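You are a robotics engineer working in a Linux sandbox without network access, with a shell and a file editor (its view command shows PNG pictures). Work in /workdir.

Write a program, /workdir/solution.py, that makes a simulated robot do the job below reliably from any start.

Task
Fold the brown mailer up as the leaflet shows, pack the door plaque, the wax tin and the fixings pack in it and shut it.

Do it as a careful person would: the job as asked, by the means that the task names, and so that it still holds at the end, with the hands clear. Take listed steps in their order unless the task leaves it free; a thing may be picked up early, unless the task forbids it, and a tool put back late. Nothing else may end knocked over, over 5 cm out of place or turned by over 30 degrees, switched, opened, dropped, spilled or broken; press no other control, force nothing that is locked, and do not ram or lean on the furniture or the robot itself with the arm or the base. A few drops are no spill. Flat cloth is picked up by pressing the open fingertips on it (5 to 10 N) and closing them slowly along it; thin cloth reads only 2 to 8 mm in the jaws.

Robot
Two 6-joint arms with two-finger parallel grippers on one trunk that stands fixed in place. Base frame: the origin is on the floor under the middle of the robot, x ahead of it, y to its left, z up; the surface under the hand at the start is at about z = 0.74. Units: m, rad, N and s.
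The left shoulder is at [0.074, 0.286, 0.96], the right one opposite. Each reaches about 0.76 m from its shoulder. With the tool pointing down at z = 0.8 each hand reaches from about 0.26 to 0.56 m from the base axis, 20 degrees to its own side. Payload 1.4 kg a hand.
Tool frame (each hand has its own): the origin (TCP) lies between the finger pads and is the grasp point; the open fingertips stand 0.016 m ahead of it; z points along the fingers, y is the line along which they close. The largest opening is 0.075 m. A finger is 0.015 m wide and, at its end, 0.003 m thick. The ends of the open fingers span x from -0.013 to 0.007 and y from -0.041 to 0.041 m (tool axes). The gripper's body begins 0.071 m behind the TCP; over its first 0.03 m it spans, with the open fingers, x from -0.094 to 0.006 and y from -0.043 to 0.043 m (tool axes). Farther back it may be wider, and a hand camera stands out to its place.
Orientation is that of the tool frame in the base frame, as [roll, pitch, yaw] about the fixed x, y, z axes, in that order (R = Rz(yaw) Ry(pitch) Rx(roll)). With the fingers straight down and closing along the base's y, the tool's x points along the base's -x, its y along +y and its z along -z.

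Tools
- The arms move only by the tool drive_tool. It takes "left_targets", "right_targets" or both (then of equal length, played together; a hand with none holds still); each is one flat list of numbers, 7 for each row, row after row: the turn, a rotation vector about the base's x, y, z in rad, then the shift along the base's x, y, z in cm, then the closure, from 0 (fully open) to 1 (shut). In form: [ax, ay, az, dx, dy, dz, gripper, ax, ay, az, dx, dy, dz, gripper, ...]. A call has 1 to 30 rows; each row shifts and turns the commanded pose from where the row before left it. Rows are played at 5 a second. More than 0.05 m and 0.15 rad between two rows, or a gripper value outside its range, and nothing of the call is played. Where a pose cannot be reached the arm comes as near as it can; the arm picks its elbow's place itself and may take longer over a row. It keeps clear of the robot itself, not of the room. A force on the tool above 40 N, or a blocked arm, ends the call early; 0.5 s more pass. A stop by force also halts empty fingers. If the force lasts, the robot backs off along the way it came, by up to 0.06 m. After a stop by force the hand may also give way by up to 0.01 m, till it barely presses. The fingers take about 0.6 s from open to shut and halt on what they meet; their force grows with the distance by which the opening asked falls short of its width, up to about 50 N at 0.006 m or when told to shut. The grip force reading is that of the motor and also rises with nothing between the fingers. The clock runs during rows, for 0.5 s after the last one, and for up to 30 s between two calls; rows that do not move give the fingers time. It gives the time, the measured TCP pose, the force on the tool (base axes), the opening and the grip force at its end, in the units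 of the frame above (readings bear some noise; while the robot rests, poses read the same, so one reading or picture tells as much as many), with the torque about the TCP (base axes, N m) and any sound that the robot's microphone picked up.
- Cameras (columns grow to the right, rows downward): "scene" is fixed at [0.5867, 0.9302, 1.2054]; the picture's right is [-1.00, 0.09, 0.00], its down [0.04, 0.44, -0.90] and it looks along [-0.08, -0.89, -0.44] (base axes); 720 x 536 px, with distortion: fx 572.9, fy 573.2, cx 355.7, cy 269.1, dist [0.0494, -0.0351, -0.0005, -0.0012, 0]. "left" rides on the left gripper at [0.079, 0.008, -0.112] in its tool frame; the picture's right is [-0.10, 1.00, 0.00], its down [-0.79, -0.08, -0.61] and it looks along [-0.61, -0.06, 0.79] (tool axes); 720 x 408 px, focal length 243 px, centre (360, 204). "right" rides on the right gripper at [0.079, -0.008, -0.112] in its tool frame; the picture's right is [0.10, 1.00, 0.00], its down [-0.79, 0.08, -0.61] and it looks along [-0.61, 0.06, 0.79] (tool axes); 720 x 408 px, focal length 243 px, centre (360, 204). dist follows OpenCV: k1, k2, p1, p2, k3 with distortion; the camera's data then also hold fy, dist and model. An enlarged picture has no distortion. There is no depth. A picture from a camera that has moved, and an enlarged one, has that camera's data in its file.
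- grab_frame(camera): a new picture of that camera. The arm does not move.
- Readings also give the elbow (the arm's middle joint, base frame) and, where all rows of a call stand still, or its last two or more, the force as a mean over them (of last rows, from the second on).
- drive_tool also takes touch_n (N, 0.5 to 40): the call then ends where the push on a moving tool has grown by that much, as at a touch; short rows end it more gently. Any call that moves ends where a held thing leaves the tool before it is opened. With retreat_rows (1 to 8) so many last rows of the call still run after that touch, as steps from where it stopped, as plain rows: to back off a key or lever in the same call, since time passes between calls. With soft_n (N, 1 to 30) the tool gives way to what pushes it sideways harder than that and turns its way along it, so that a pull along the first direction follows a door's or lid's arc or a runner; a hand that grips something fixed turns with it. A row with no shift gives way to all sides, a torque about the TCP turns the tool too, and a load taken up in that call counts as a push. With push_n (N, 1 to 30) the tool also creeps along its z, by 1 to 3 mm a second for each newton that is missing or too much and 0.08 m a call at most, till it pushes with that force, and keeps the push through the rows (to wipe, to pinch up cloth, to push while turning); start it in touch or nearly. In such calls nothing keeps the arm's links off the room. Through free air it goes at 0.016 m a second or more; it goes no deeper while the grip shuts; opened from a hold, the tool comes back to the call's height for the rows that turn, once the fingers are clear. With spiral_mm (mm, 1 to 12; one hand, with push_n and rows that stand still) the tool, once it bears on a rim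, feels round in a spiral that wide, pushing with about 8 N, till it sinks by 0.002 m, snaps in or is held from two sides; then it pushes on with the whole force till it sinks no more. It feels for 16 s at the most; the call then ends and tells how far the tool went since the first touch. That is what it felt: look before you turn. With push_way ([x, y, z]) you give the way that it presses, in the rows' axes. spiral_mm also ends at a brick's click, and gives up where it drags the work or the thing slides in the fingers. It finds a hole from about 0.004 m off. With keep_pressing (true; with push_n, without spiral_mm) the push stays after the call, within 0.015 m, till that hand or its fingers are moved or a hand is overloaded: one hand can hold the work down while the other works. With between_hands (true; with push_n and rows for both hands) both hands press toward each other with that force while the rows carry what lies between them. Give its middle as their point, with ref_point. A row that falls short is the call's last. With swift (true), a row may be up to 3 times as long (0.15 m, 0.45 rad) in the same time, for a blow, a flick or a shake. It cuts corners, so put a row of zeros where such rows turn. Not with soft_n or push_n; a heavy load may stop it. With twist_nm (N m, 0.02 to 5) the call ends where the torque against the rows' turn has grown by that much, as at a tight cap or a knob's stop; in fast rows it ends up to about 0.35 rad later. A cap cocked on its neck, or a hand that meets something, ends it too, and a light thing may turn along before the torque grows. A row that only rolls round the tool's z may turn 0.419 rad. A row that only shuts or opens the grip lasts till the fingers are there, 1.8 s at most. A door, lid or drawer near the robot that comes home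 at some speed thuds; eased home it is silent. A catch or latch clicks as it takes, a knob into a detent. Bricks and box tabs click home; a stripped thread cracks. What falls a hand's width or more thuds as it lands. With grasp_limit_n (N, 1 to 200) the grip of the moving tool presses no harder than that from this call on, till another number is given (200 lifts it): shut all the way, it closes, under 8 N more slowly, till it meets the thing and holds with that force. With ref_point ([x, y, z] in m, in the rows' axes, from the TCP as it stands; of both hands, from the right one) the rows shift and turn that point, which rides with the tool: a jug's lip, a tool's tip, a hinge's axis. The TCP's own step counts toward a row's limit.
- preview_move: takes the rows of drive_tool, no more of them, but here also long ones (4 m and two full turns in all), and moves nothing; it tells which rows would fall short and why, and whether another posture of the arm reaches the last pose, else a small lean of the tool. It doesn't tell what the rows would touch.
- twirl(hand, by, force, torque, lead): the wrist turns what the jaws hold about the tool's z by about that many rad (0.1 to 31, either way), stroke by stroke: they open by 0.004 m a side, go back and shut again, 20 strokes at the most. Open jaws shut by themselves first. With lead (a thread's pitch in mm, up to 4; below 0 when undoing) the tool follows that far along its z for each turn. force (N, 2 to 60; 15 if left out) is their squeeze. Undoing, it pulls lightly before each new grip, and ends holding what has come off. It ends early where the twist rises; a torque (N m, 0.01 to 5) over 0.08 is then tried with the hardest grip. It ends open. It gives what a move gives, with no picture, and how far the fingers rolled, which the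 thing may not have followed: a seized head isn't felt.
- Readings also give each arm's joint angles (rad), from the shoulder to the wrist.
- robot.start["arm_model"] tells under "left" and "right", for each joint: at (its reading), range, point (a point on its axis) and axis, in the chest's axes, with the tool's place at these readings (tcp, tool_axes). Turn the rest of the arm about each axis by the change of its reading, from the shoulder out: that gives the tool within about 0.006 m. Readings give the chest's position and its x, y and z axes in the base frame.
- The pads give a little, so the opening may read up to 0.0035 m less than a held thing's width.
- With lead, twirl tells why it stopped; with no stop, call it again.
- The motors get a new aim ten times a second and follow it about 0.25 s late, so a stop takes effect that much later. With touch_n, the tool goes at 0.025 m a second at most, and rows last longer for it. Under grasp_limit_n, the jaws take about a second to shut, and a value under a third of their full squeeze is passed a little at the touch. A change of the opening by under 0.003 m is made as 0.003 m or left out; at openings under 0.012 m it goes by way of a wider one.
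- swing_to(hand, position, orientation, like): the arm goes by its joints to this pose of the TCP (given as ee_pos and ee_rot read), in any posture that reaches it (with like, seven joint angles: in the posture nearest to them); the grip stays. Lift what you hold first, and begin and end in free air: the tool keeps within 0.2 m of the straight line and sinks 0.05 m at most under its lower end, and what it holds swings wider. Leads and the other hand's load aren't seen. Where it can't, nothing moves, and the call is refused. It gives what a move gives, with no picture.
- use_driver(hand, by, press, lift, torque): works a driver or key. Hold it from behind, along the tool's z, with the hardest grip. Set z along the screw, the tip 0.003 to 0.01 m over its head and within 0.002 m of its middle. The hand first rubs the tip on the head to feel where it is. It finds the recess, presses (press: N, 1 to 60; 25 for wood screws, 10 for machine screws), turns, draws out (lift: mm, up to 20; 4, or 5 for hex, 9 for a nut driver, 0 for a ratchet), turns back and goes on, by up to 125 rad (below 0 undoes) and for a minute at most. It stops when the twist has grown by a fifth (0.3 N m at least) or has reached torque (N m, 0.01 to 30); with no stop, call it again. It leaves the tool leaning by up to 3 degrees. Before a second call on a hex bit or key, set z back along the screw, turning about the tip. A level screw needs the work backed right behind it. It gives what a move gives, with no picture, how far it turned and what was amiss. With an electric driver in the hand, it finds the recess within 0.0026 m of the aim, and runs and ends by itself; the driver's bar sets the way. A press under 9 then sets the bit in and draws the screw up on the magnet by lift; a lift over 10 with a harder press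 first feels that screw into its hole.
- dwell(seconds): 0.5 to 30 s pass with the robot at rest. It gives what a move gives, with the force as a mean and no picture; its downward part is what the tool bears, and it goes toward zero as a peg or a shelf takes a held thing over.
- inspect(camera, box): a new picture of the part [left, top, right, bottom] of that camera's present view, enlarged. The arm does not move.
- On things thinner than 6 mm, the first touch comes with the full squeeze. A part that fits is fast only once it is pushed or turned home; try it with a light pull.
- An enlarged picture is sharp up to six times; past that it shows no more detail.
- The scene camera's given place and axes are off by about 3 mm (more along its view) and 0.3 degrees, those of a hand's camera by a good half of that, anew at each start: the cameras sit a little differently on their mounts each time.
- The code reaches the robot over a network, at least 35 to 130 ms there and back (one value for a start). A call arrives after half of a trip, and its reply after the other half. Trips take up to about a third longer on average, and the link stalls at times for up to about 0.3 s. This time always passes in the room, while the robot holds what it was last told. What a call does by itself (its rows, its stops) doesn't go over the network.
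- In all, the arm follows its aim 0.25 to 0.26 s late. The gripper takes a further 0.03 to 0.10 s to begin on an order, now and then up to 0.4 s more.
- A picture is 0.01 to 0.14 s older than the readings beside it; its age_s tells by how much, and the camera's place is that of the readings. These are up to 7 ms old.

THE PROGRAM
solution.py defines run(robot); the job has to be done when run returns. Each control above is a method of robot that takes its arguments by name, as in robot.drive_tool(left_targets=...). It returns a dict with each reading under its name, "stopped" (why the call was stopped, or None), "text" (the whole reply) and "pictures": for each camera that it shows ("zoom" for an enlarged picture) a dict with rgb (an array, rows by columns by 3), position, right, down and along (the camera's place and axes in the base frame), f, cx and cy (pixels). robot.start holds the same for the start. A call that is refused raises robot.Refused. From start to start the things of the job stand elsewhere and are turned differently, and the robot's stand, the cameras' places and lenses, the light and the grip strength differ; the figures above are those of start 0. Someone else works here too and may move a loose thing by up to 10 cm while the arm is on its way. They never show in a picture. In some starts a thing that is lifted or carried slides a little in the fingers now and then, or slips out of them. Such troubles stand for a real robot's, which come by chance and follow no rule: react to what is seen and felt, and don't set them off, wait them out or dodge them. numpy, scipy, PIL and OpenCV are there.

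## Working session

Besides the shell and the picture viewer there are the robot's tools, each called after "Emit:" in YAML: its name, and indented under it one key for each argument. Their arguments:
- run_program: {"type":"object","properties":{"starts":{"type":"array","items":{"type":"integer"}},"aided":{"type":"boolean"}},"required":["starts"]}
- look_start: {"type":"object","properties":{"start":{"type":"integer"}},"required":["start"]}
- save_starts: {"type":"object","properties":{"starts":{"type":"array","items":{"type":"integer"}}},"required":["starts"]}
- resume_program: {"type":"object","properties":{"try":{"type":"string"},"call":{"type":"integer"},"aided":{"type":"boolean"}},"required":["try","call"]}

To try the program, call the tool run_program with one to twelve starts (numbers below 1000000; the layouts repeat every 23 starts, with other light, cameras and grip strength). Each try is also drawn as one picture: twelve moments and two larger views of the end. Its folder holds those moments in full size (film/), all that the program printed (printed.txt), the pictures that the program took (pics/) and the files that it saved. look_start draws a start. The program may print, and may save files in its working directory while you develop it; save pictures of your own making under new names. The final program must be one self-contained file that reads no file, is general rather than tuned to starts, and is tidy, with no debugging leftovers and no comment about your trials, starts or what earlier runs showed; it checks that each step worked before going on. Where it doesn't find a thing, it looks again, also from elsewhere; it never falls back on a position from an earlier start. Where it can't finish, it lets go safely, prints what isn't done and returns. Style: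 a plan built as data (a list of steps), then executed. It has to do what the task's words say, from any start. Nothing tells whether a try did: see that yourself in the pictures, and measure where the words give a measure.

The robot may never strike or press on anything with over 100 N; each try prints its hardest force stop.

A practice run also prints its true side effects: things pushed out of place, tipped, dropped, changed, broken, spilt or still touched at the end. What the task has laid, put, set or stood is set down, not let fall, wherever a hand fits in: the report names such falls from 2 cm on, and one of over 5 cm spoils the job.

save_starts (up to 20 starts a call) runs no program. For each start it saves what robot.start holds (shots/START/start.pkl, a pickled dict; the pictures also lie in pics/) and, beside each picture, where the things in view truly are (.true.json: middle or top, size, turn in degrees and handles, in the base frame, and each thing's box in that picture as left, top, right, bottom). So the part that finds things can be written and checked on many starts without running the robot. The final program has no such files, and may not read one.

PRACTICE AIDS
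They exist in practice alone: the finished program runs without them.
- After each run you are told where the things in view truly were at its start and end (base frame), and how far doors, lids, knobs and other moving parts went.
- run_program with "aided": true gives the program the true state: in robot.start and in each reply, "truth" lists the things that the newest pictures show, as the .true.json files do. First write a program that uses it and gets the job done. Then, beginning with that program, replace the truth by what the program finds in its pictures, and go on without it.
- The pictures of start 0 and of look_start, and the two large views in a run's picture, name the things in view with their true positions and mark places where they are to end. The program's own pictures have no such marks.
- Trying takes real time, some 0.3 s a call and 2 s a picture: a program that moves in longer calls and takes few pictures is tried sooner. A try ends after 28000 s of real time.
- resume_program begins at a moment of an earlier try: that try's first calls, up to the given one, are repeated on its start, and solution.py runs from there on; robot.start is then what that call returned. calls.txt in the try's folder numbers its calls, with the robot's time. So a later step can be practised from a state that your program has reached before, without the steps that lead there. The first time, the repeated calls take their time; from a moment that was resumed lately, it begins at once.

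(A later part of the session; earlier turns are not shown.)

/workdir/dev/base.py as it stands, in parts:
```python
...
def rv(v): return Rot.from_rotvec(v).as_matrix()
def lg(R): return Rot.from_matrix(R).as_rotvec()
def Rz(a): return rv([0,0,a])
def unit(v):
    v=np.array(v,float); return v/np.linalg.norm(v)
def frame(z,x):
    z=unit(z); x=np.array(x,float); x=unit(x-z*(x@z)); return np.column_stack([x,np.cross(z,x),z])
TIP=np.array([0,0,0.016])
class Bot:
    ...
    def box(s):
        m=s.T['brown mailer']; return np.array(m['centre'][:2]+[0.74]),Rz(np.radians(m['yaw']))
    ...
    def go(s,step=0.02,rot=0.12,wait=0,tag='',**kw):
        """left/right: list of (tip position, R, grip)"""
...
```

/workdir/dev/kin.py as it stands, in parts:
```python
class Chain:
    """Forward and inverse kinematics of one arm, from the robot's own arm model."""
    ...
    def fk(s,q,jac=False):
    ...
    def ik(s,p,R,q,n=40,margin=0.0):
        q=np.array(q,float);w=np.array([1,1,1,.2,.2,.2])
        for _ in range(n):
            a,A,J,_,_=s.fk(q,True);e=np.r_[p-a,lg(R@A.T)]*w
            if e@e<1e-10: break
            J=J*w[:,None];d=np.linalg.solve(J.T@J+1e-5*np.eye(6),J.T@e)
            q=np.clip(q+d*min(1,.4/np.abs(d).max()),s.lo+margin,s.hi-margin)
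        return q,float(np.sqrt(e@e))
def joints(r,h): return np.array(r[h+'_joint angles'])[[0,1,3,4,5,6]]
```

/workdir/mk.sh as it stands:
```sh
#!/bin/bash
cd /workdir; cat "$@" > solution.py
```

View /workdir/v/a.jpg

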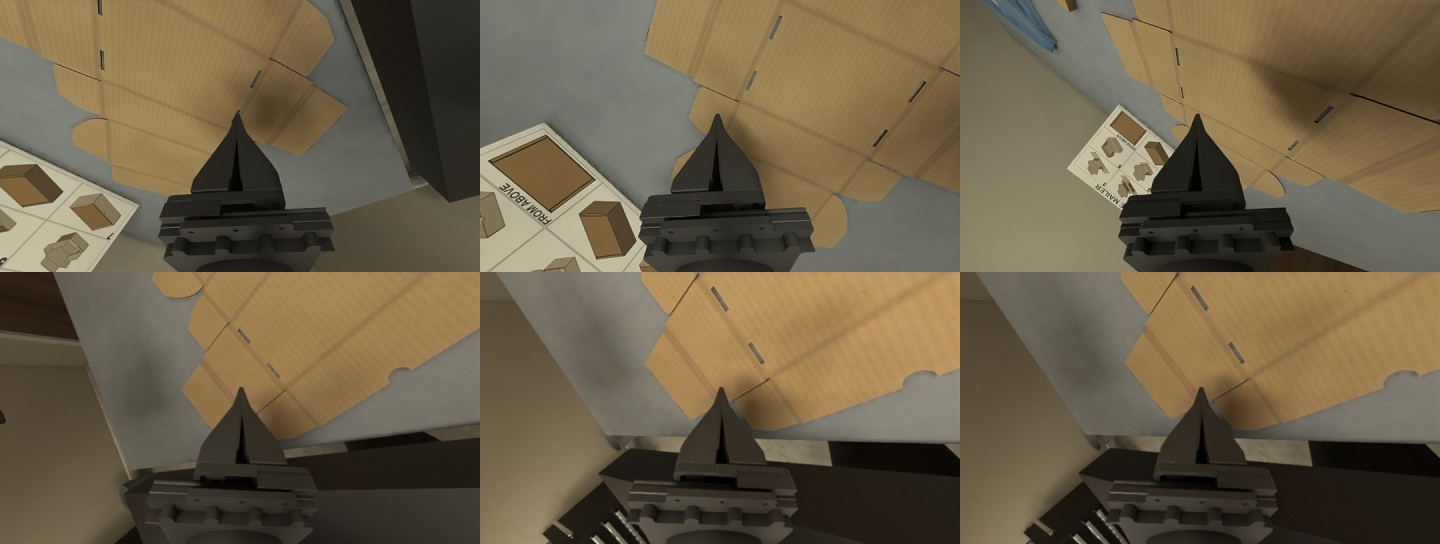

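```bash
cd /workdir; cat > dev/vis0.py <<'E'
HALF=[(0,-128.5),(6,-130.3),(10,-134.5),(11,-139.5),(104.9,-139.5),(104.9,-137.5),(142,-135),(167.5,-122),(167.5,-74),(163,-69.5),(163,-68),(181.3,-68),(181.3,-64),(259.5,-61),(259.5,-47),(263,-45),(263,-26),(259.5,-24),(259.5,24),(263,26),(263,45),(259.5,47),(259.5,61),(181.3,64),(181.3,68),(163,68),(163,69.5),(167.5,74),(167.5,122),(142,135),(104.9,137.5),(104.9,140),(97,141),(110,144),(120,149),(131,158),(140,168),(151,181),(161.5,197),(161.5,240),(97,263),(97,269),(92.5,269),(92.5,316),(90,326),(83,333),(73,336),(0,336)]
OUTLINE=np.array(HALF+[(-u,v) for u,v in HALF[-2:0:-1]])/1000
def samples(poly,step=.005):
    P=[];N=[]
    for a,b in zip(poly,np.roll(poly,-1,0)):
        L=np.linalg.norm(b-a)
        if L<.007: continue
        n=max(1,int((L-.004)/step)); d=(b-a)/L
        for k in range(n): P.append(a+d*(.002+(L-.004)*(k+.5)/n));N.append([d[1],-d[0]])
    return np.array(P),np.array(N)
def project(P,c,C,pic):
    d=(P-c)@C; z=np.maximum(d[...,2],1e-3); x=d[...,0]/z;y=d[...,1]/z
    if 'dist' in pic:
        k1,k2,p1,p2,k3=pic['dist'];r=np.minimum(x*x+y*y,1.2);g=1+r*(k1+r*(k2+r*k3))
        x,y=x*g+2*p1*x*y+p2*(r+2*x*x),y*g+p1*(r+2*y*y)+2*p2*x*y
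    return np.stack([x*pic['f']+pic['cx']-.5,y*pic.get('fy',pic['f'])+pic['cy']-.5],-1),d[...,2]
def cam(P): return np.array(P['position']),Rot.from_matrix(np.column_stack([P['right'],P['down'],P['along']])).as_matrix()
def warm(rgb):
    f=cv2.GaussianBlur(rgb.astype('f4'),(0,0),.7); return (f[...,0]-f[...,2])/(f.sum(-1)+30),f.mean(-1)
def look(im,xy): return cv2.remap(im,xy[...,0].astype('f4'),xy[...,1].astype('f4'),cv2.INTER_LINEAR,borderMode=cv2.BORDER_CONSTANT,borderValue=np.nan)
E
cat > an2.py <<'E'
import os; os.chdir('/tmp')
for f in('base','kin','vis0'): exec(open(f'/workdir/dev/{f}.py').read())
from scipy.optimize import least_squares
np.set_printoptions(suppress=True,linewidth=200)
st,E=pickle.load(open('/workdir/E6.pkl','rb'))
ch={h:Chain(st['arm_model'][h],st['chest position'],st['chest axes']) for h in('left','right')}
M={}
for h in ch:
    c,C=cam(st['pictures'][h]);R=Rot.from_euler('xyz',st[h+'_ee_rot']).as_matrix();M[h]=(R.T@(c-st[h+'_ee_pos']),R.T@C)
B=Rz(np.arctan2(-.12-.292,.437-.261));c0=np.array([.349,.086,.74])
P2,N2=samples(OUTLINE)
out=[];ims=[]
for h,q,pic in E:
    c,C=cam(pic);w,gray=warm(pic['rgb']);x=np.zeros(6)
    R=C@M[h][1].T;tip=c-R@M[h][0]+R@TIP
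    def pose(x): return tip+x[:3]+rv(x[3:])@(c-tip),rv(x[3:])@C
    N=np.c_[N2,0*N2[:,0]]@B.T;P=np.c_[P2,0*N2[:,0]]@B.T+c0
    P[:,2]+=np.where(((c-P)*N).sum(1)>0,.0005,.003)
    for rad in(30,30,20,14,8,5,3):
        a,z=project(P,*pose(x),pic);b,_=project(P+np.cross(N,[0,0,1])*.001,*pose(x),pic);t=b-a;t/=np.linalg.norm(t,axis=1)[:,None]+1e-9;n=t[:,::-1]*[1,-1]
        n*=np.sign(((project(P+N*.001,*pose(x),pic)[0]-a)*n).sum(1))[:,None]
        s=np.arange(-rad-2,rad+2.1,.5);xy=a[:,None]+n[:,None]*s[:,None];v=look(w,xy);g=look(gray,xy)
        d=np.nan_to_num(v[:,:-8]-v[:,8:])*(np.nan_to_num(g[:,8:])>62);k=d.argmax(1);ok=(d.max(1)>.07)&(z>.03)
        d2=np.nan_to_num(v[:,2:-6]-v[:,6:-2]);k=np.where(abs(np.arange(d.shape[1])-k[:,None])<=3,d2,-1).argmax(1)
        tg=a+n*s[4:-4][k][:,None]
        x=least_squares(lambda x:np.r_[((project(P[ok],*pose(x),pic)[0]-tg[ok])*n[ok]).sum(1),x[:3]/.02,x[3:]/.2],x,loss='cauchy',f_scale=rad/5,x_scale=.01).x
    res=((project(P[ok],*pose(x),pic)[0]-tg[ok])*n[ok]).sum(1)
    c1,C1=pose(x);R1=C1@M[h][1].T;q1,e=ch[h].ik(c1-R1@M[h][0],R1,q)
    out.append((h,q,q1,(abs(res)<1).sum()))
    print(h[0],(abs(res)<1).sum(),ok.sum(),'tip',np.round(x[:3]*1000,1),'rot',np.round(np.degrees(x[3:]),1),'dq',np.round((q1-q)*1000).astype(int),np.round(q,1))
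pickle.dump(out,open('/workdir/O6.pkl','wb'))
E
python3 an2.py
```

```text
l 154 154 tip [-0.   4.6 -2.6] rot [1.1 0.7 0.1] dq [-6 13 -6 11 13 -5] [0.4 0.1 2.2 0.8 1.6 1.4]
l 106 109 tip [-1.5  3.4 -4.1] rot [1.2 0.6 0.1] dq [-1  9 -7 14 15  2] [0.4 1.1 0.7 1.4 1.2 1.3]
l 163 164 tip [ 2.8  6.4 -6.9] rot [1.2 0.8 0.5] dq [-21  23  -4   3  -3 -15] [ 0.7 -0.1  2.7 -0.1  1.6  1.3]
l 112 113 tip [ 1.2  2.6 -0.5] rot [0.5 0.3 0.1] dq [ -5   9 -10   8   8  -1] [0.3 0.5 1.8 1.1 1.7 1.1]
l 163 163 tip [ 2.8  7.5 -4.7] rot [1.4 0.6 0.7] dq [-15  17  -8  15  12  -7] [0.6 0.2 2.  0.6 1.6 0.7]
l 124 126 tip [ 1.4  0.7 -5.2] rot [0.  1.2 0.4] dq [  0  24 -14   7   7   6] [-0.1  0.2  2.4  0.   1.   0.7]
l 126 126 tip [ 6.6  5.3 -2.4] rot [ 1.4 -0.4  0.5] dq [-25  18   2 -14   6 -26] [ 1.2 -0.1  2.6  0.2  2.2 -0.3]
l 110 114 tip [ 3.   3.5 -4.8] rot [ 1.5 -0.6  0.4] dq [-1 16 -6  3 24  7] [ 0.9  0.8  1.1  1.3  1.4 -0.6]
l 120 120 tip [ 1.3  3.7 -3.7] rot [1.3 0.5 0.3] dq [ -3  24 -27  24  11   0] [ 0.7  0.8  1.1  1.1  1.6 -0.9]
l 124 125 tip [ 4.5  6.8 -4.2] rot [1.5 0.1 0.4] dq [-13  19  -8  10  13  -8] [ 0.9  0.5  1.8  0.6  1.8 -0. ]
l 162 163 tip [ 2.   4.8 -2.4] rot [1.2 0.8 0.5] dq [ -7  24 -31  28  12   0] [ 0.5  0.7  1.3  1.   1.5 -0.4]
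l 179 182 tip [ 1.9  4.1 -2.6] rot [1.2 0.7 0.1] dq [ -7  23 -17  14  14  -5] [0.4 0.2 2.2 0.6 1.3 0. ]
l 133 134 tip [ 1.2  6.3 -6.6] rot [0.9 1.  0.4] dq [-11  14  -7  16   1  -8] [0.5 0.4 1.9 0.1 1.6 1.3]
l 86 87 tip [ 2.8  4.2 -5.2] rot [0.9 1.  0.5] dq [-11  23 -22  20   2  -4] [ 0.6  0.3  2.3 -0.2  1.7 -1. ]
l 117 119 tip [ 2.2  2.9 -7.2] rot [1.2 0.9 0.3] dq [ -4  21 -22  29  10  -9] [ 0.5  0.6  2.  -0.1  1.   0.5]
l 130 134 tip [ 1.9  1.3 -6. ] rot [0.4 1.2 0.3] dq [ -3  36 -18   4   4  -2] [ 0.1  0.1  2.9 -0.5  1.2  1.2]
l 143 143 tip [ 0.6  5.7 -3.3] rot [1.  0.8 0.5] dq [ -8  13 -12  18  12  -1] [0.4 0.6 1.5 0.9 1.4 1.2]
l 152 153 tip [ 0.5  1.6 -2. ] rot [0.7 1.  0.3] dq [ -1  24 -28  25   7   3] [ 0.3  0.6  1.5  0.9  1.7 -0.3]
l 115 116 tip [ 4.3  4.3 -0.9] rot [1.2 0.1 0.3] dq [-12  16 -14   8  11 -11] [ 0.9  0.6  2.   0.5  2.2 -0.3]
l 159 160 tip [ 1.   3.5 -2.9] rot [1.  0.9 0.3] dq [ -4  21 -24  25  12  -1] [ 0.3  0.5  1.9  0.5  1.4 -0.1]
l 194 198 tip [ 3.5  6.5 -1.5] rot [1.1 0.3 0.4] dq [-20  14  -5   4   9 -14] [0.7 0.1 2.3 0.7 1.9 0.5]
l 103 104 tip [ 3.7  5.7 -2.4] rot [1.2 0.2 0.6] dq [-10  34 -51  33  13   1] [ 0.8  1.1  0.7  1.3  1.9 -0.6]
r 101 101 tip [ 2.9  5.  -2.4] rot [-2.5 -1.9  3.9] dq [  3  17  -4 -15  17 -85] [ 1.4  0.8  1.4  0.7  2.1 -1.2]
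r 80 80 tip [ 0.6  5.8 -3. ] rot [-1.2 -3.   4.2] dq [ 12  17  -2 -18  26 -80] [ 1.3  0.7  1.5  0.5  1.7 -1.3]
r 77 77 tip [ 0.9  5.9 -3.2] rot [-1.2 -2.8  4.4] dq [-149  -11 -225  437 -350    0] [ 1.4  0.6  2.3 -0.2  2.   2.1]
r 78 78 tip [ 0.7  5.8 -3.1] rot [-1.2 -2.9  4.3] dq [ 11  17  -3 -18  24 -82] [ 1.3  0.7  1.5  0.5  1.7 -1.3]
r 79 79 tip [ 0.8  5.7 -3.2] rot [-1.2 -2.9  4.4] dq [ 11  17  -2 -18  23 -82] [ 1.3  0.7  1.5  0.5  1.7 -1.3]
r 76 76 tip [ 0.7  6.1 -3.1] rot [-1.2 -2.8  4.3] dq [ 11  18  -4 -17  23 -81] [ 1.3  0.7  1.5  0.5  1.7 -1.3]
r 118 118 tip [ 1.6 -0.2 -4.6] rot [-1.8 -3.3  4.4] dq [ 11  12   5 -18  19 -92] [1.3 0.7 1.5 0.3 1.7 0.1]
r 73 74 tip [ 5.1  4.1 -4.5] rot [-0.7 -2.7  4.1] dq [  4  15   3 -25  24 -79] [ 1.3  0.8  1.3  0.7  1.7 -0.9]
r 121 121 tip [4.5 4.9 1.6] rot [-0.2 -5.2  2. ] dq [   7    5  -21   25   13 -102] [ 0.7  0.8  2.  -0.6  0.7 -1.2]
r 186 186 tip [ 2.7 -1.6 -1.9] rot [-2.  -2.4  4.2] dq [  9   4  10 -21  21 -83] [1.1 0.5 1.9 0.4 1.8 0.3]
r 102 103 tip [-2.5  0.  -7.1] rot [-1.8 -4.1  3.5] dq [ 15  15  -3 -13  32 -85] [1.2 0.5 2.  0.  1.7 1.8]
r 132 132 tip [-3.5 -0.3 -4.4] rot [-2.3 -3.7  3.6] dq [ 16   1  12 -22  30 -83] [0.9 0.7 1.7 0.1 1.6 1.4]
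r 151 154 tip [-5.2 -0.5 -4.8] rot [-2.4 -3.2  4.1] dq [ 16   5   9 -21  21 -89] [1.1 0.7 1.7 0.1 1.8 1.5]
r 135 135 tip [-2.9  0.1 -2. ] rot [-2.9 -4.6  1.3] dq [ 16  -6  16 -20  30 -86] [ 0.6  0.7  2.3 -1.   1.3  1.2]
r 70 70 tip [ 5.3  3.2 -3.5] rot [-0.3 -3.4  4.1] dq [  3  15  -7  -8  18 -88] [ 1.2  0.7  1.6  0.4  1.4 -0.8]
r 67 67 tip [-5.1  0.6 -6.4] rot [-2.1 -5.1  2.3] dq [ 16   4  10 -21  24 -95] [ 0.9  0.7  2.  -0.7  1.3  1.5]
r 111 114 tip [-2.9 -1.4 -5. ] rot [-3.  -4.   2.5] dq [ 11   7   8 -23  20 -93] [ 1.1  0.6  2.1 -0.6  1.8  1.6]
r 170 170 tip [ 1.   1.3 -6.3] rot [ 0.6 -3.6  4.2] dq [ 14  -8  26 -34  24 -75] [0.8 0.9 1.  1.  1.1 0. ]
r 198 198 tip [ 4.1  4.1 -1.6] rot [-0.4 -2.5  4.7] dq [ 11  -2  11 -21  16 -78] [ 0.6  1.1  0.7  1.2  1.3 -0.9]
r 100 101 tip [-3.4 -0.9 -5.6] rot [-1.9 -4.1  3.2] dq [ 12  -3  18 -24  26 -84] [ 0.7  0.8  1.7 -0.   1.3  1.4]
r 104 104 tip [ 2.3 -1.   0.2] rot [-3.4 -2.9  2.8] dq [  4  -1  19 -27  11 -91] [ 1.   0.9  1.2  0.2  1.9 -0.6]
r 181 182 tip [-3.7  0.1 -3.8] rot [-2.4 -3.7  3.8] dq [ 25   0  11 -21  34 -79] [ 0.8  0.3  2.2 -0.1  1.5  1.1]
```

```bash
cd /workdir
cat > dev/e3.py <<'E'
def run(robot):
    b=Bot(robot); c,B=b.box(); W=lambda *p: c+B@np.array(p)/1000
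    rng=np.random.default_rng(1); D=[]; F=[]
    ch={h:Chain(robot.start['arm_model'][h],robot.start['chest position'],robot.start['chest axes']) for h in('left','right')}
    b.go(left=[(None,None,1)],right=[(None,None,1)])
    Q={h:joints(b.last,h) for h in ch}
    for h in ch: b.cmd[h]=ch[h].fk(Q[h])
    def jmove(h,q,n=None):
        n=n or max(2,int(np.abs(q-Q[h]).max()/.1)+2)
        b.go(**{h:[(p+R@TIP,R,1) for p,R in [ch[h].fk(Q[h]+(q-Q[h])*(i+1)/n) for i in range(n)]]},step=.045,rot=.145)
        F.append((h,Q[h],q,joints(b.last,h),b.last[h+'_force'],b.last['stopped'],b.last[h+'_ee_pos'],b.last[h+'_ee_rot']));Q[h]=q
    for h,sg in(('left',1),('right',-1)):
        o='right' if h=='left' else 'left'
        jmove(o,np.array([0,.2,1.7,1.2,1.57,0]))
        n=0
        while n<16:
            t=W(rng.uniform(-130,130),rng.uniform(-90,150),rng.uniform(50,140))
            rad=unit((t-[.06,.3*sg,0])*[1,1,0]); 
            R=rv(np.cross(rad,[0,0,1])*rng.uniform(-.3,1.0))@rv(rad*rng.uniform(-.6,.6))@Rz(rng.uniform(-1.6,1.6))@frame([0,0,-1],-rad)
            q,e=ch[h].ik(t-R@TIP,R,np.array([.8,.5,1.6,.8,1.57,0]),margin=.15)
            if e>1e-3 or R[2,0]<-.35 or R[2,0]>.6: continue
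            n+=1
            jmove(h,q)
            jmove(h,q+rng.choice([-1,1],6)*.07,3)
            jmove(h,q,3)
            r=robot.grab_frame(camera=h)
            D.append((h,joints(b.last,h),r['pictures'][h],np.sign(F[-1][2]-F[-1][1])))
    pickle.dump((robot.start,D,F,b.T),open('D.pkl','wb'))
E
./mk.sh dev/base.py dev/kin.py dev/e3.py
```

```text
(no output)
```

Emit:
run_program:
  starts: [9,15]
  aided: true

```text
start 9: the program ran to its end; ended at 200 s after 131 calls; force stops 0; side effects: none; picture: runs/007_start9/film.png
truly, at the start (base frame, m): brown mailer middle [0.407, 0.065, 0.741], turned -50.0 degrees; door plaque middle [0.303, -0.377, 0.765], turned -27.0 degrees; brown mailer inside top [0.41, 0.067, 0.743], turned -50.0 degrees; wax tin middle [0.343, -0.308, 0.765], turned -30.0 degrees; fixings pack middle [0.384, -0.239, 0.765], turned -35.0 degrees; order board middle [0.343, -0.308, 0.748], turned -30.0 degrees; brown mailer front wall middle [0.328, -0.001, 0.741], turned to 0.0 degrees (shut 90.0, open 0.0); brown mailer left front ear middle [0.242, 0.103, 0.741], turned to -0.0 degrees (shut 90.0, open 0.0); brown mailer right front ear middle [0.416, -0.104, 0.741], turned to -0.0 degrees (shut 90.0, open 0.0); brown mailer left outer wall middle [0.314, 0.176, 0.741], turned to 0.0 degrees (shut 90.0, open 0.0); brown mailer left wall top middle [0.288, 0.206, 0.741], turned to 0.0 degrees (shut 90.0, open 0.0); brown mailer right outer wall middle [0.5, -0.046, 0.741], turned to 0.0 degrees (shut 90.0, open 0.0); brown mailer left inner wall middle [0.263, 0.236, 0.741], turned to 0.0 degrees (shut 90.0, open 0.0); brown mailer right inner wall middle [0.551, -0.107, 0.741], turned to 0.0 degrees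 (shut 90.0, open 0.0); brown mailer right wall top middle [0.526, -0.077, 0.741], turned to 0.0 degrees (shut 90.0, open 0.0); brown mailer back wall middle [0.486, 0.131, 0.741], turned to -0.0 degrees (shut 90.0, open 0.0)
truly, at the end (base frame, m): brown mailer middle [0.407, 0.065, 0.741], turned -50.0 degrees; door plaque middle [0.303, -0.377, 0.765], turned -27.0 degrees; brown mailer inside top [0.41, 0.067, 0.743], turned -50.0 degrees; wax tin middle [0.343, -0.308, 0.765], turned -30.0 degrees; fixings pack middle [0.384, -0.239, 0.765], turned -35.0 degrees; brown mailer left front ear middle [0.242, 0.103, 0.741], turned to -0.0 degrees (shut 90.0, open 0.0); brown mailer left outer wall middle [0.314, 0.176, 0.741], turned to 0.0 degrees (shut 90.0, open 0.0); brown mailer front wall middle [0.328, -0.001, 0.741], turned to 0.0 degrees (shut 90.0, open 0.0); brown mailer left wall top middle [0.288, 0.206, 0.741], turned to 0.0 degrees (shut 90.0, open 0.0); brown mailer left inner wall middle [0.263, 0.236, 0.741], turned to 0.0 degrees (shut 90.0, open 0.0); brown mailer left back ear middle [0.398, 0.234, 0.741], turned to 0.0 degrees (shut 90.0, open 0.0); brown mailer left lid wing middle [0.484, 0.292, 0.741], turned to 0.0 degrees (shut 90.0, open 0.0); brown mailer back wall middle [0.486, 0.131, 0.741], turned to -0.0 degrees (shut 90.0, open 0.0); brown mailer right front ear middle [0.416, -0.104, 0.741], turned to -0.0 degrees (shut 90.0, open 0.0); brown mailer right outer wall middle [0.5, -0.046, 0.741], turned to 0.0 degrees (shut 90.0, open 0.0); brown mailer lid middle [0.564, 0.196, 0.741], turned to 0.0 degrees (shut 90.0, open 0.0)
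truly, parts that move: brown mailer front wall turns from 90 (shut) to 0 (open) degrees: 0 at the start, 0 to 0 on the way, 0 at the end; brown mailer left front ear turns from 90 (shut) to 0 (open) degrees: -0 at the start, -0 to -0 on the way, -0 at the end; brown mailer right front ear turns from 90 (shut) to 0 (open) degrees: -0 at the start, -0 to -0 on the way, -0 at the end; brown mailer left outer wall turns from 90 (shut) to 0 (open) degrees: 0 at the start, 0 to 0 on the way, 0 at the end; brown mailer left wall top turns from 90 (shut) to 0 (open) degrees: 0 at the start, 0 to 0 on the way, 0 at the end; brown mailer right outer wall turns from 90 (shut) to 0 (open) degrees: 0 at the start, 0 to 0 on the way, 0 at the end; brown mailer left inner wall turns from 90 (shut) to 0 (open) degrees: 0 at the start, 0 to 0 on the way, 0 at the end; brown mailer right inner wall turns from 90 (shut) to 0 (open) degrees: 0 at the start, 0 to 0 on the way, 0 at the end

start 15: the program ran to its end; ended at 169 s after 131 calls; force stops 0; side effects: mailer is still touched; mailer back is still touched; picture: runs/007_start15/film.png
truly, at the start (base frame, m): brown mailer middle [0.325, 0.13, 0.741], turned -78.0 degrees; door plaque middle [0.308, -0.344, 0.765], turned 18.0 degrees; brown mailer inside top [0.329, 0.131, 0.743], turned -78.0 degrees; wax tin middle [0.287, -0.267, 0.765], turned 15.0 degrees; fixings pack middle [0.266, -0.19, 0.765], turned 10.0 degrees; brown mailer front wall middle [0.224, 0.108, 0.741], turned to 0.0 degrees (shut 90.0, open 0.0); brown mailer back wall middle [0.426, 0.151, 0.741], turned to -0.0 degrees (shut 90.0, open 0.0); brown mailer right outer wall middle [0.355, -0.012, 0.741], turned to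 0.0 degrees (shut 90.0, open 0.0); order board middle [0.287, -0.267, 0.748], turned 15.0 degrees; brown mailer right front ear middle [0.254, -0.024, 0.741], turned to -0.0 degrees (shut 90.0, open 0.0); brown mailer right back ear middle [0.453, 0.019, 0.741], turned to 0.0 degrees (shut 90.0, open 0.0); brown mailer right wall top middle [0.363, -0.051, 0.741], turned to 0.0 degrees (shut 90.0, open 0.0); brown mailer left outer wall middle [0.295, 0.272, 0.741], turned to 0.0 degrees (shut 90.0, open 0.0); brown mailer left front ear middle [0.197, 0.241, 0.741], turned to -0.0 degrees (shut 90.0, open 0.0); brown mailer right inner wall middle [0.372, -0.089, 0.741], turned to 0.0 degrees (shut 90.0, open 0.0); brown mailer left back ear middle [0.396, 0.283, 0.741], turned to 0.0 degrees (shut 90.0, open 0.0)
truly, at the end (base frame, m): brown mailer middle [0.482, -0.061, 0.742], turned -52.0 degrees; door plaque middle [0.308, -0.344, 0.765], turned 18.0 degrees; brown mailer inside top [0.485, -0.058, 0.743], turned -52.0 degrees; wax tin middle [0.287, -0.267, 0.765], turned 15.0 degrees; fixings pack middle [0.266, -0.19, 0.765], turned 10.0 degrees; brown mailer back wall middle [0.563, 0.003, 0.742], turned to 0.0 degrees (shut 90.0, open 0.0); brown mailer right back ear middle [0.645, -0.104, 0.742], turned to 0.1 degrees (shut 90.0, open 0.0); brown mailer right outer wall middle [0.572, -0.175, 0.742], turned to 0.0 degrees (shut 90.0, open 0.0); brown mailer right wall top middle [0.596, -0.206, 0.742], turned to 0.0 degrees (shut 90.0, open 0.0); brown mailer lid middle [0.643, 0.066, 0.742], turned to -0.0 degrees (shut 90.0, open 0.0); brown mailer right lid wing middle [0.72, -0.032, 0.742], turned to 0.2 degrees (shut 90.0, open 0.0); brown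 mailer front wall middle [0.401, -0.124, 0.742], turned to 0.0 degrees (shut 90.0, open 0.0); brown mailer right front ear middle [0.485, -0.23, 0.742], turned to 0.0 degrees (shut 90.0, open 0.0); brown mailer right inner wall middle [0.62, -0.237, 0.742], turned to -0.0 degrees (shut 90.0, open 0.0); brown mailer left back ear middle [0.478, 0.108, 0.742], turned to 0.1 degrees (shut 90.0, open 0.0); brown mailer left outer wall middle [0.392, 0.053, 0.742], turned to 0.0 degrees (shut 90.0, open 0.0)
truly, parts that move: brown mailer front wall turns from 90 (shut) to 0 (open) degrees: 0 at the start, 0 to 0 on the way, 0 at the end; brown mailer back wall turns from 90 (shut) to 0 (open) degrees: -0 at the start, -0 to -0 on the way, 0 at the end; brown mailer right outer wall turns from 90 (shut) to 0 (open) degrees: 0 at the start, 0 to 0 on the way, 0 at the end; brown mailer right front ear turns from 90 (shut) to 0 (open) degrees: -0 at the start, -0 to -0 on the way, 0 at the end; brown mailer right back ear turns from 90 (shut) to 0 (open) degrees: 0 at the start, 0 to 0.1 on the way, 0.1 at the end; brown mailer right wall top turns from 90 (shut) to 0 (open) degrees: 0 at the start, 0 to 0 on the way, 0 at the end; brown mailer left outer wall turns from 90 (shut) to 0 (open) degrees: 0 at the start, 0 to 0 on the way, 0 at the end; brown mailer left front ear turns from 90 (shut) to 0 (open) degrees: -0 at the start, -0 to -0 on the way, 0 at the end
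```

```bash
cd /workdir; cat > an3.py <<'E'
import os; os.chdir('/tmp')
for f in('base','kin','vis0'): exec(open(f'/workdir/dev/{f}.py').read())
np.set_printoptions(suppress=True,linewidth=200)
for run in('007_start9','007_start15'):
  st,D,F,T=pickle.load(open(f'/workdir/runs/{run}/D.pkl','rb'))
  ch={h:Chain(st['arm_model'][h],st['chest position'],st['chest axes']) for h in('left','right')}
  for h in ch:
    G=[f for f in F if f[0]==h and np.allclose(abs(f[2]-f[1]),.07) and not f[5]]
    e=np.array([f[2]-f[3] for f in G]);s=np.array([np.sign(f[2]-f[1]) for f in G])
    d=(e[0::2]*s[0::2]+e[1::2]*s[1::2])/2*1000; m=(e[0::2]+e[1::2])/2*1000
    reach=np.array([np.hypot(*(ch[h].fk(f[2])[0]-ch[h].pt[0])[:2]) for f in G[1::2]])
    print(run,h,'d',np.round(np.median(d,0),1),np.round(d.std(0),1),'bias',np.round(np.median(m,0),1),np.round(m.std(0),1),'fk err',np.round(np.max([abs(ch[h].fk(f[3])[0]-f[6]) for f in G],0)*1000,1))
    if run[-1]=='9':
      for k in np.argsort(reach)[::2]: print('   ',round(reach[k],2),np.round(d[k]),np.round(m[k]))
E
python3 an3.py
```

```text
007_start9 left d [ 3.5 19.  12.7 14.8 16.  14. ] [1.5 6.3 3.7 4.2 2.4 1. ] bias [ 1.7 -2.6 -1.3 -2.3  1.   0.8] [1.2 2.8 4.  3.4 2.  1.6] fk err [0.5 0.7 0.6]
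    0.32 [ 4. 19.  9. 14. 17. 14.] [ 2.  2. -7. -0.  1.  1.]
    0.34 [ 8.  7.  8. 19. 13. 14.] [ 3.  2.  0. -7.  2. -1.]
    0.37 [ 5. 18. 12. 14. 14. 14.] [ 1.  1.  1. -6.  0. -2.]
    0.39 [ 2. 30. 13. 12. 16. 15.] [ 0. -6.  4. -5. -2.  0.]
    0.4 [ 2. 18. 15.  7. 19. 13.] [ 4. -4. -2.  0.  2.  2.]
    0.42 [ 2. 19.  9. 15. 13. 13.] [ 2. -9. 10. -6.  4.  1.]
    0.45 [ 4. 27. 15. 15. 12. 16.] [ 1. -4. -6.  1.  1.  1.]
    0.53 [ 3. 28. 11. 21. 17. 15.] [ 2. -2.  1. -6.  0.  1.]
007_start9 right d [ 3.5 26.  11.  16.5 17.5 15. ] [ 1.2  8.3 18.8 10.4  2.5  1.7] bias [ 0.7 -2.7 -1.9 -0.3 -0.   2.2] [2.  2.3 7.5 4.8 2.9 2.6] fk err [0.8 0.6 0.8]
    0.45 [ 5. 24. 10. 14. 16. 15.] [-2. -6.  7. -6. -1.  1.]
    0.46 [ 3. 23. 12. 16. 15. 18.] [ 1. -1. -7.  3.  1.  3.]
    0.47 [ 5. 32. -1.  8. 20. 15.] [ 3. -2. -8.  3.  3.  4.]
    0.48 [ 3. 28.  6. 11. 18. 16.] [ 2. -7.  2. -5. -1.  5.]
    0.48 [ 5. 26.  8. 14. 18. 15.] [ 1. -3. -3. -2. -3.  3.]
    0.49 [ 4. 33. 18.  9. 16. 16.] [-3. -2.  6. -8.  1. -5.]
    0.52 [ 3. 32. 24. 18. 19. 12.] [ -0.   2. -13.   6.   4.  -0.]
    0.58 [  6.  54. -61.  56.  18.  15.] [  4.  -5. -23.   7.   5.   3.]
007_start15 left d [ 6.   7.  11.8 17.2 19.5 15.5] [25.4 20.2 14.6 16.5 22.1 20.8] bias [-129.3  302.1 -394.8   46.7  -97.1   -0.7] [276.6 260.  417.9 489.1 329.2 543.1] fk err [0.6 0.5 0.6]
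007_start15 right d [11.  24.5 20.5 15.3 18.  12.5] [ 8.8 22.9 44.4 32.5 14.4  9.4] bias [ 257.1  -13.6 -255.7  497.2  160.8 -563.1] [168.7 241.7 386.8 325.2 322.8 167.6] fk err [0.6 0.6 1.2]
```

```bash
cd /workdir; cat > an4.py <<'E'
import os; os.chdir('/tmp')
for f in('base','kin','vis0'): exec(open(f'/workdir/dev/{f}.py').read())
from scipy.optimize import least_squares
np.set_printoptions(suppress=True,linewidth=200)
P2,N2=samples(OUTLINE)
def fitpic(pic,Mh,B,c0):
    c,C=cam(pic);w,gray=warm(pic['rgb']);x=np.zeros(6)
    R=C@Mh[1].T;tip=c-R@Mh[0]+R@TIP
    def pose(x): return tip+x[:3]+rv(x[3:])@(c-tip),rv(x[3:])@C
    N=np.c_[N2,0*N2[:,0]]@B.T;P=np.c_[P2,0*N2[:,0]]@B.T+c0
    P[:,2]+=np.where(((c-P)*N).sum(1)>0,.0005,.003)
    for rad in(30,30,20,14,8,5,3):
        a,z=project(P,*pose(x),pic);b,_=project(P+np.cross(N,[0,0,1])*.001,*pose(x),pic);t=b-a;t/=np.linalg.norm(t,axis=1)[:,None]+1e-9;n=t[:,::-1]*[1,-1]
        n*=np.sign(((project(P+N*.001,*pose(x),pic)[0]-a)*n).sum(1))[:,None]
        s=np.arange(-rad-2,rad+2.1,.5);xy=a[:,None]+n[:,None]*s[:,None];v=look(w,xy);g=look(gray,xy)
        d=np.nan_to_num(v[:,:-8]-v[:,8:])*(np.nan_to_num(g[:,8:])>62);k=d.argmax(1);ok=(d.max(1)>.07)&(z>.03)
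        d2=np.nan_to_num(v[:,2:-6]-v[:,6:-2]);k=np.where(abs(np.arange(d.shape[1])-k[:,None])<=3,d2,-1).argmax(1)
        tg=a+n*s[4:-4][k][:,None]
        x=least_squares(lambda x:np.r_[((project(P[ok],*pose(x),pic)[0]-tg[ok])*n[ok]).sum(1),x[:3]/.02,x[3:]/.2],x,loss='cauchy',f_scale=rad/5,x_scale=.01).x
    res=((project(P[ok],*pose(x),pic)[0]-tg[ok])*n[ok]).sum(1)
    c1,C1=pose(x);R1=C1@Mh[1].T
    return c1-R1@Mh[0],R1,(abs(res)<1).sum()
S=[]
for run in(6,9):
    if run==6:
        st,E=pickle.load(open('/workdir/E6.pkl','rb'));B=Rz(np.arctan2(-.12-.292,.437-.261));c0=np.array([.349,.086,.74]);E=[e+(np.zeros(6),) for i,e in enumerate(E) if i not in(24,25,26,27)]
    else:
        st,E,F,T=pickle.load(open('/workdir/runs/007_start9/D.pkl','rb'));B=Rz(np.arctan2(-.107-.236,.551-.263));c0=np.array([.407,.065,.74])
    for h in('left','right'):
        ch=Chain(st['arm_model'][h],st['chest position'],st['chest axes'])
        c,C=cam(st['pictures'][h]);R=Rot.from_euler('xyz',st[h+'_ee_rot']).as_matrix();M=(R.T@(c-st[h+'_ee_pos']),R.T@C)
        d=[]
        for hh,q,pic,sg in E:
            if hh!=h: continue
            p,R,n=fitpic(pic,M,B,c0)
            c,C=cam(pic);R0=C@M[1].T;q,_=ch.ik(c-R0@M[0],R0,q)
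            if n>70: d.append((q,p,R,sg))
        S.append((run,h,st['arm_model'][h],d))
pickle.dump(S,open('/workdir/S.pkl','wb'))
E
python3 an4.py; cat > an5.py <<'E'
import os; os.chdir('/tmp')
for f in('base','kin','vis0'): exec(open(f'/workdir/dev/{f}.py').read())
from scipy.optimize import least_squares
np.set_printoptions(suppress=True,linewidth=200)
S=pickle.load(open('/workdir/S.pkl','rb'))
def torque(ch,q):
    p,R,J,pt,ax=ch.fk(q,True)
    ms=[(1,(pt[1]+pt[2])/2,1.2),(2,(pt[2]+pt[3])/2,1.0),(3,pt[4],.45),(5,p+R@[-.04,0,-.12],1.0)]
    return np.array([sum(m*np.cross(c-pt[j],[0,0,-9.8])@ax[j] for k,c,m in ms if k>=j) for j in range(6)])
for run,h,mod,d in S:
    ch=Chain(mod,[0,0,.9601],np.eye(3));TQ=[torque(ch,x[0]) for x in d]
    for name,use in(('off',[0]),('off+tool',[0,3]),('off+tool+comp',[0,1,3]),('+back',[0,1,2,3]),('+gain',[0,1,3,4]),('+dir',[0,1,3,5])):
        def f(x):
            X=np.zeros((6,6));X[use]=x.reshape(-1,6);r=[]
            for (q,p,R,sg),t in zip(d,TQ):
                a,A=ch.fk(q+X[0]+X[1]*t+X[2]*np.tanh(t/.1)+X[4]*(q-[.8,.5,1.6,.5,1.57,0])+X[5]*sg);a=a+A@X[3,:3];A=A@rv(X[3,3:])
                r.append(np.r_[(a+A@TIP-p-R@TIP)*1000,lg(A@R.T)*200])
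            return np.r_[np.ravel(r),X[0]/.05,X[1]/.01,X[2]/.01,X[3,:3]/.002,X[3,3:]/.01,X[4]/.02,X[5]/.01]
        x=least_squares(f,np.zeros(6*len(use)),x_scale=.01,loss='soft_l1').x;r=f(x)[:6*len(d)].reshape(-1,6)
        print(run,h,len(d),name,'rms',np.round(np.sqrt((r**2).mean(0)),1),*(np.round(x.reshape(-1,6)*1000,1) if name in('off+tool+comp','+back') else []))
E
python3 an5.py
```

```text
6 left 22 off rms [1.6 2.  1.4 0.7 0.9 0.7]
6 left 22 off+tool rms [1.1 1.8 1.1 0.7 0.9 0.6]
6 left 22 off+tool+comp rms [0.7 1.6 1.  0.8 0.6 0.6] [ -5.    8.3 -17.2  14.5  11.   -2. ] [-0.  -0.1  1.5 11.8 -4.5  0.7] [-0.8  1.1  3.3 -0.1  2.6 -1. ]
6 left 22 +back rms [0.7 1.6 1.  0.8 0.5 0.6] [ -5.    8.2 -15.9  13.1  10.7  -1.9] [-0.  -0.1  1.3 10.1 -6.8  0.3] [-0.   0.3 -0.6  2.9  0.7  2.8] [-0.8  1.1  3.3 -0.5  2.3 -1. ]
6 left 22 +gain rms [0.7 1.1 0.9 0.7 0.6 0.7]
6 left 22 +dir rms [0.7 1.6 1.  0.8 0.6 0.6]
6 right 16 off rms [2.  1.1 1.9 0.8 0.8 1.3]
6 right 16 off+tool rms [1.5 1.1 2.  0.8 0.5 1.3]
6 right 16 off+tool+comp rms [1.6 1.  1.9 0.8 0.5 1.3] [ 10.4   4.2  -0.7 -20.7  20.2 -85. ] [-0.  -0.2  1.9  3.9 -2.4  1.4] [ 1.  -0.1  1.2 -1.5 -2.6 -1.7]
6 right 16 +back rms [1.6 1.  1.9 0.8 0.5 1.2] [ 10.4   5.5  -2.6 -19.8  20.3 -84.4] [ 0.  -0.3  2.1  3.5  0.4  0.5] [ 0.   0.2 -0.1 -0.7 -1.2  5.8] [ 1.  -0.1  1.  -1.4 -2.6 -1.7]
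6 right 16 +gain rms [1.4 1.2 1.7 0.6 0.6 1. ]
6 right 16 +dir rms [1.6 1.  1.9 0.8 0.5 1.3]
9 left 15 off rms [2.7 4.1 2.3 0.6 1.2 1.1]
9 left 15 off+tool rms [2.1 3.2 1.5 0.8 1.3 1.1]
9 left 15 off+tool+comp rms [1.5 3.  1.  0.9 1.3 1. ] [ -3.5 -50.2  50.5 -74.  -37.1 -17.6] [-0.   2.1  1.7  1.2 21.9  0.9] [-1.3 -0.2 -3.6  1.9 -4.6  0.9]
9 left 15 +back rms [1.5 3.  1.  1.  1.3 1. ] [ -3.6 -50.4  50.5 -73.6 -37.5 -17.5] [-0.   2.2  1.4  0.7  6.8  0.5] [ 0.  -1.4  1.4  0.8  3.9  5.3] [-1.3 -0.2 -3.3  1.6 -4.9  0.9]
9 left 15 +gain rms [1.  1.6 0.8 0.7 1.5 1.4]
9 left 15 +dir rms [1.4 2.7 1.1 0.7 1.2 0.7]
9 right 15 off rms [4.6 4.7 3.2 1.6 1.5 1.4]
9 right 15 off+tool rms [3.1 5.3 3.  1.3 1.2 1.3]
9 right 15 off+tool+comp rms [3.1 4.8 1.7 1.5 1.4 1.3] [ -24.1  145.1 -140.5  137.6   17.4  -59.4] [-0.  -5.8  4.  11.   3.3  1. ] [-0.5 -1.9  5.1  7.2  1.6 -0. ]
9 right 15 +back rms [3.2 4.8 1.7 1.4 1.4 1.2] [ -23.9  142.2 -139.4  136.4   17.7  -59. ] [-0.  -5.8  4.1 11.8 -0.4  0.6] [ 0.   1.9 -1.9  1.8  2.1  6.7] [-0.4 -1.8  5.4  7.3  2.3 -0. ]
9 right 15 +gain rms [2.6 2.9 1.5 1.1 1.6 2.4]
9 right 15 +dir rms [3.2 4.5 1.5 1.7 1.3 0.9]
```

```bash
cd /workdir; cat > an6.py <<'E'
import os; os.chdir('/tmp')
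for f in('base','kin','vis0'): exec(open(f'/workdir/dev/{f}.py').read())
np.set_printoptions(suppress=True,linewidth=200)
S=pickle.load(open('/workdir/S.pkl','rb'))
for run,h,mod,d in S[2:]:
    ch=Chain(mod,[0,0,.9601],np.eye(3))
    for q,p,R,sg in d:
        a,A=ch.fk(q);Y=Rz(-np.arctan2(*ch.fk(q,True)[4][1][[0,1]]*[-1,1])) ; q1,_=ch.ik(p,R,q)
        print(h[0],np.round(q,1),'dp arm',np.round(Y@(p-a)*1000,1),'rot arm',np.round(Y@lg(R@A.T)*1000),'rot tool',np.round(lg(A.T@R)*1000),'dq',np.round((q1-q)*1000))
E
python3 an6.py
```

```text
l [0.5 0.3 1.9 0.9 1.5 1.4] dp arm [-1.4 -5.4  4.6] rot arm [-34. -54. -16.] rot tool [58. 26. 17.] dq [ -1. -50.  56. -59. -35. -15.]
l [0.4 0.3 1.9 0.7 1.  0.1] dp arm [-0.1 -1.   4.2] rot arm [-30. -65. -13.] rot tool [ 37. -49.  38.] dq [ -9. -45.  55. -65. -34. -18.]
l [0.4 0.6 1.7 1.1 1.7 1.1] dp arm [ 2.  -4.4 -0.2] rot arm [-39. -55.   5.] rot tool [66. 11. -4.] dq [ -6. -43.  57. -70. -38.  -9.]
l [-0.1  0.5  2.2 -0.2  0.8  0.7] dp arm [-4.6  6.9  8.3] rot arm [-18. -72. -21.] rot tool [ 51. -21.  54.] dq [-28. -35.  53. -61. -44. -40.]
l [ 0.8  0.8  1.4  0.8  1.8 -0. ] dp arm [ 1.4 -7.4 -1.1] rot arm [-32. -42. -18.] rot tool [ 34. -45.   1.] dq [  5. -37.  66. -73. -35.  -6.]
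l [ 0.4  0.8  1.2  1.3  1.2 -0.8] dp arm [ 3.2 -3.8 -1.9] rot arm [-37. -68.  -0.] rot tool [-17. -70.  28.] dq [  -5.  -56.   94. -103.  -36.  -10.]
l [0.4 0.7 1.6 0.2 1.7 1.3] dp arm [-6.4 -2.8  7.6] rot arm [-10. -44. -35.] rot tool [52. 16. 17.] dq [ -4. -51.  83. -78. -33. -24.]
l [ 0.9  0.6  1.9  0.5  2.  -0.4] dp arm [  2.  -10.5  -0.6] rot arm [-35. -35. -28.] rot tool [ 20. -54.   3.] dq [ 14. -29.  42. -50. -37.  -5.]
l [0.4 0.8 1.6 0.  1.  0.5] dp arm [-6.  -0.4  8.3] rot arm [-10. -68. -30.] rot tool [ 47. -27.  51.] dq [ -5. -44.  78. -89. -31. -23.]
l [ 0.5  0.5  1.8  0.7  1.6 -1.4] dp arm [ 0.4 -6.7  2.7] rot arm [-32. -47. -19.] rot tool [-42. -41.  11.] dq [  2. -42.  53. -58. -35. -10.]
l [ 0.3  0.6  1.7  0.5  1.4 -0.1] dp arm [ 0.3 -2.6  4.6] rot arm [-30. -57. -25.] rot tool [ 30. -57.  25.] dq [ -7. -44.  65. -74. -39. -20.]
l [ 0.5  0.   2.8 -0.6  1.3 -1.5] dp arm [ -4.8 -10.5  11.5] rot arm [ -7. -56. -38.] rot tool [-48. -35.  32.] dq [ 24. -58.  51. -48. -15.  -5.]
l [ 0.8  0.7  2.1 -0.5  1.9 -1.1] dp arm [-2.5 -7.9  8. ] rot arm [ -3. -39. -36.] rot tool [-26. -45.   8.] dq [ 10. -31.  55. -66. -22. -14.]
l [0.4 0.4 1.9 0.5 1.5 0.2] dp arm [-0.3 -1.1  4.9] rot arm [-26. -55. -21.] rot tool [ 42. -47.  17.] dq [-11. -46.  56. -63. -36. -20.]
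l [-0.1  0.8  1.5  0.8  1.   0.1] dp arm [0.6 6.1 2.9] rot arm [-36. -71.  -8.] rot tool [ 44. -50.  43.] dq [-25. -43.  73. -80. -39. -37.]
r [0.9 0.8 1.5 0.4 1.5 1.4] dp arm [ -7.1 -17.5 -25.2] rot arm [-39. 109.  26.] rot tool [113.  -5. -36.] dq [ -28.   90. -108.  129.   15.  -66.]
r [0.7 0.8 1.5 0.6 1.4 0.3] dp arm [ -4.4 -16.  -14.5] rot arm [-41. 101.  32.] rot tool [ 57.  95. -23.] dq [ -19.  102. -138.  146.   30.  -60.]
r [0.8 0.6 1.7 0.3 1.  1.2] dp arm [  1.1 -16.3 -23.4] rot arm [-41.  93.  17.] rot tool [99. 13. 25.] dq [ -28.   97. -116.  151.   19.  -71.]
r [0.4 0.8 1.5 0.6 1.  1.3] dp arm [  1.7  -5.9 -15.6] rot arm [-36.  84.  30.] rot tool [94.  2. 18.] dq [  -5.   99. -145.  158.   29.  -49.]
r [ 1.3  0.7  1.6  0.5  1.8 -1.1] dp arm [-10.4 -22.6 -16. ] rot arm [-33. 113.  26.] rot tool [-77.  68. -62.] dq [-41.  63. -51.  82.  12. -78.]
r [ 0.8  1.   1.   1.   1.8 -0.5] dp arm [ -6.  -19.2  -6.6] rot arm [-27. 111.  26.] rot tool [-33.  99. -54.] dq [ -28.  114. -179.  162.   23.  -59.]
r [ 0.7  1.3  0.4  1.1  1.6 -1.1] dp arm [-19.  -10.8 -12.8] rot arm [-24. 110.  14.] rot tool [-89.  66. -27.] dq [-13.  21.  -5.  91.  16. -34.]
r [1.3 0.7 1.4 0.8 2.1 0.1] dp arm [-12.6 -24.8 -10.4] rot arm [-28. 126.  32.] rot tool [ 28.  91. -93.] dq [-44.  58. -48.  72.  14. -92.]
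r [0.5 0.8 1.2 1.  1.6 1. ] dp arm [ -5.  -11.6 -13.4] rot arm [-34. 103.  34.] rot tool [101.  38. -38.] dq [ -12.  111. -150.  142.   28.  -50.]
r [ 0.7  0.8  1.3  1.   1.4 -1. ] dp arm [ -2.6 -16.2  -7.4] rot arm [-28.  99.  29.] rot tool [-74.  75. -17.] dq [ -23.  106. -152.  151.   28.  -53.]
r [0.7 0.9 1.3 0.8 1.2 0.6] dp arm [ -5.4 -15.3 -13.7] rot arm [-35.  97.  36.] rot tool [86. 68.  1.] dq [ -19.  111. -162.  170.   32.  -61.]
r [ 1.1  1.   0.7  1.3  1.9 -0.6] dp arm [-10.6 -22.5  -7.7] rot arm [-32. 114.  27.] rot tool [-30.  99. -63.] dq [ -33.  118. -182.  157.   27.  -66.]
r [ 0.7  1.1  0.7  1.2  1.9 -0.4] dp arm [-12.5 -13.2  -7.2] rot arm [-27. 120.  28.] rot tool [-17. 105. -68.] dq [ -16.  131. -215.  188.   22.  -50.]
r [ 1.1  0.9  1.2  0.2  2.2 -1. ] dp arm [ -1.4 -21.8 -19. ] rot arm [-39. 130.  13.] rot tool [ -63.   63. -103.] dq [ -35.   89. -121.  119.   -1.  -76.]
r [ 1.3  0.8  1.1  1.1  1.8 -0.8] dp arm [-10.5 -22.8  -9. ] rot arm [-33. 118.  36.] rot tool [-54.  94. -67.] dq [-36.  69. -68.  96.  30. -77.]
```

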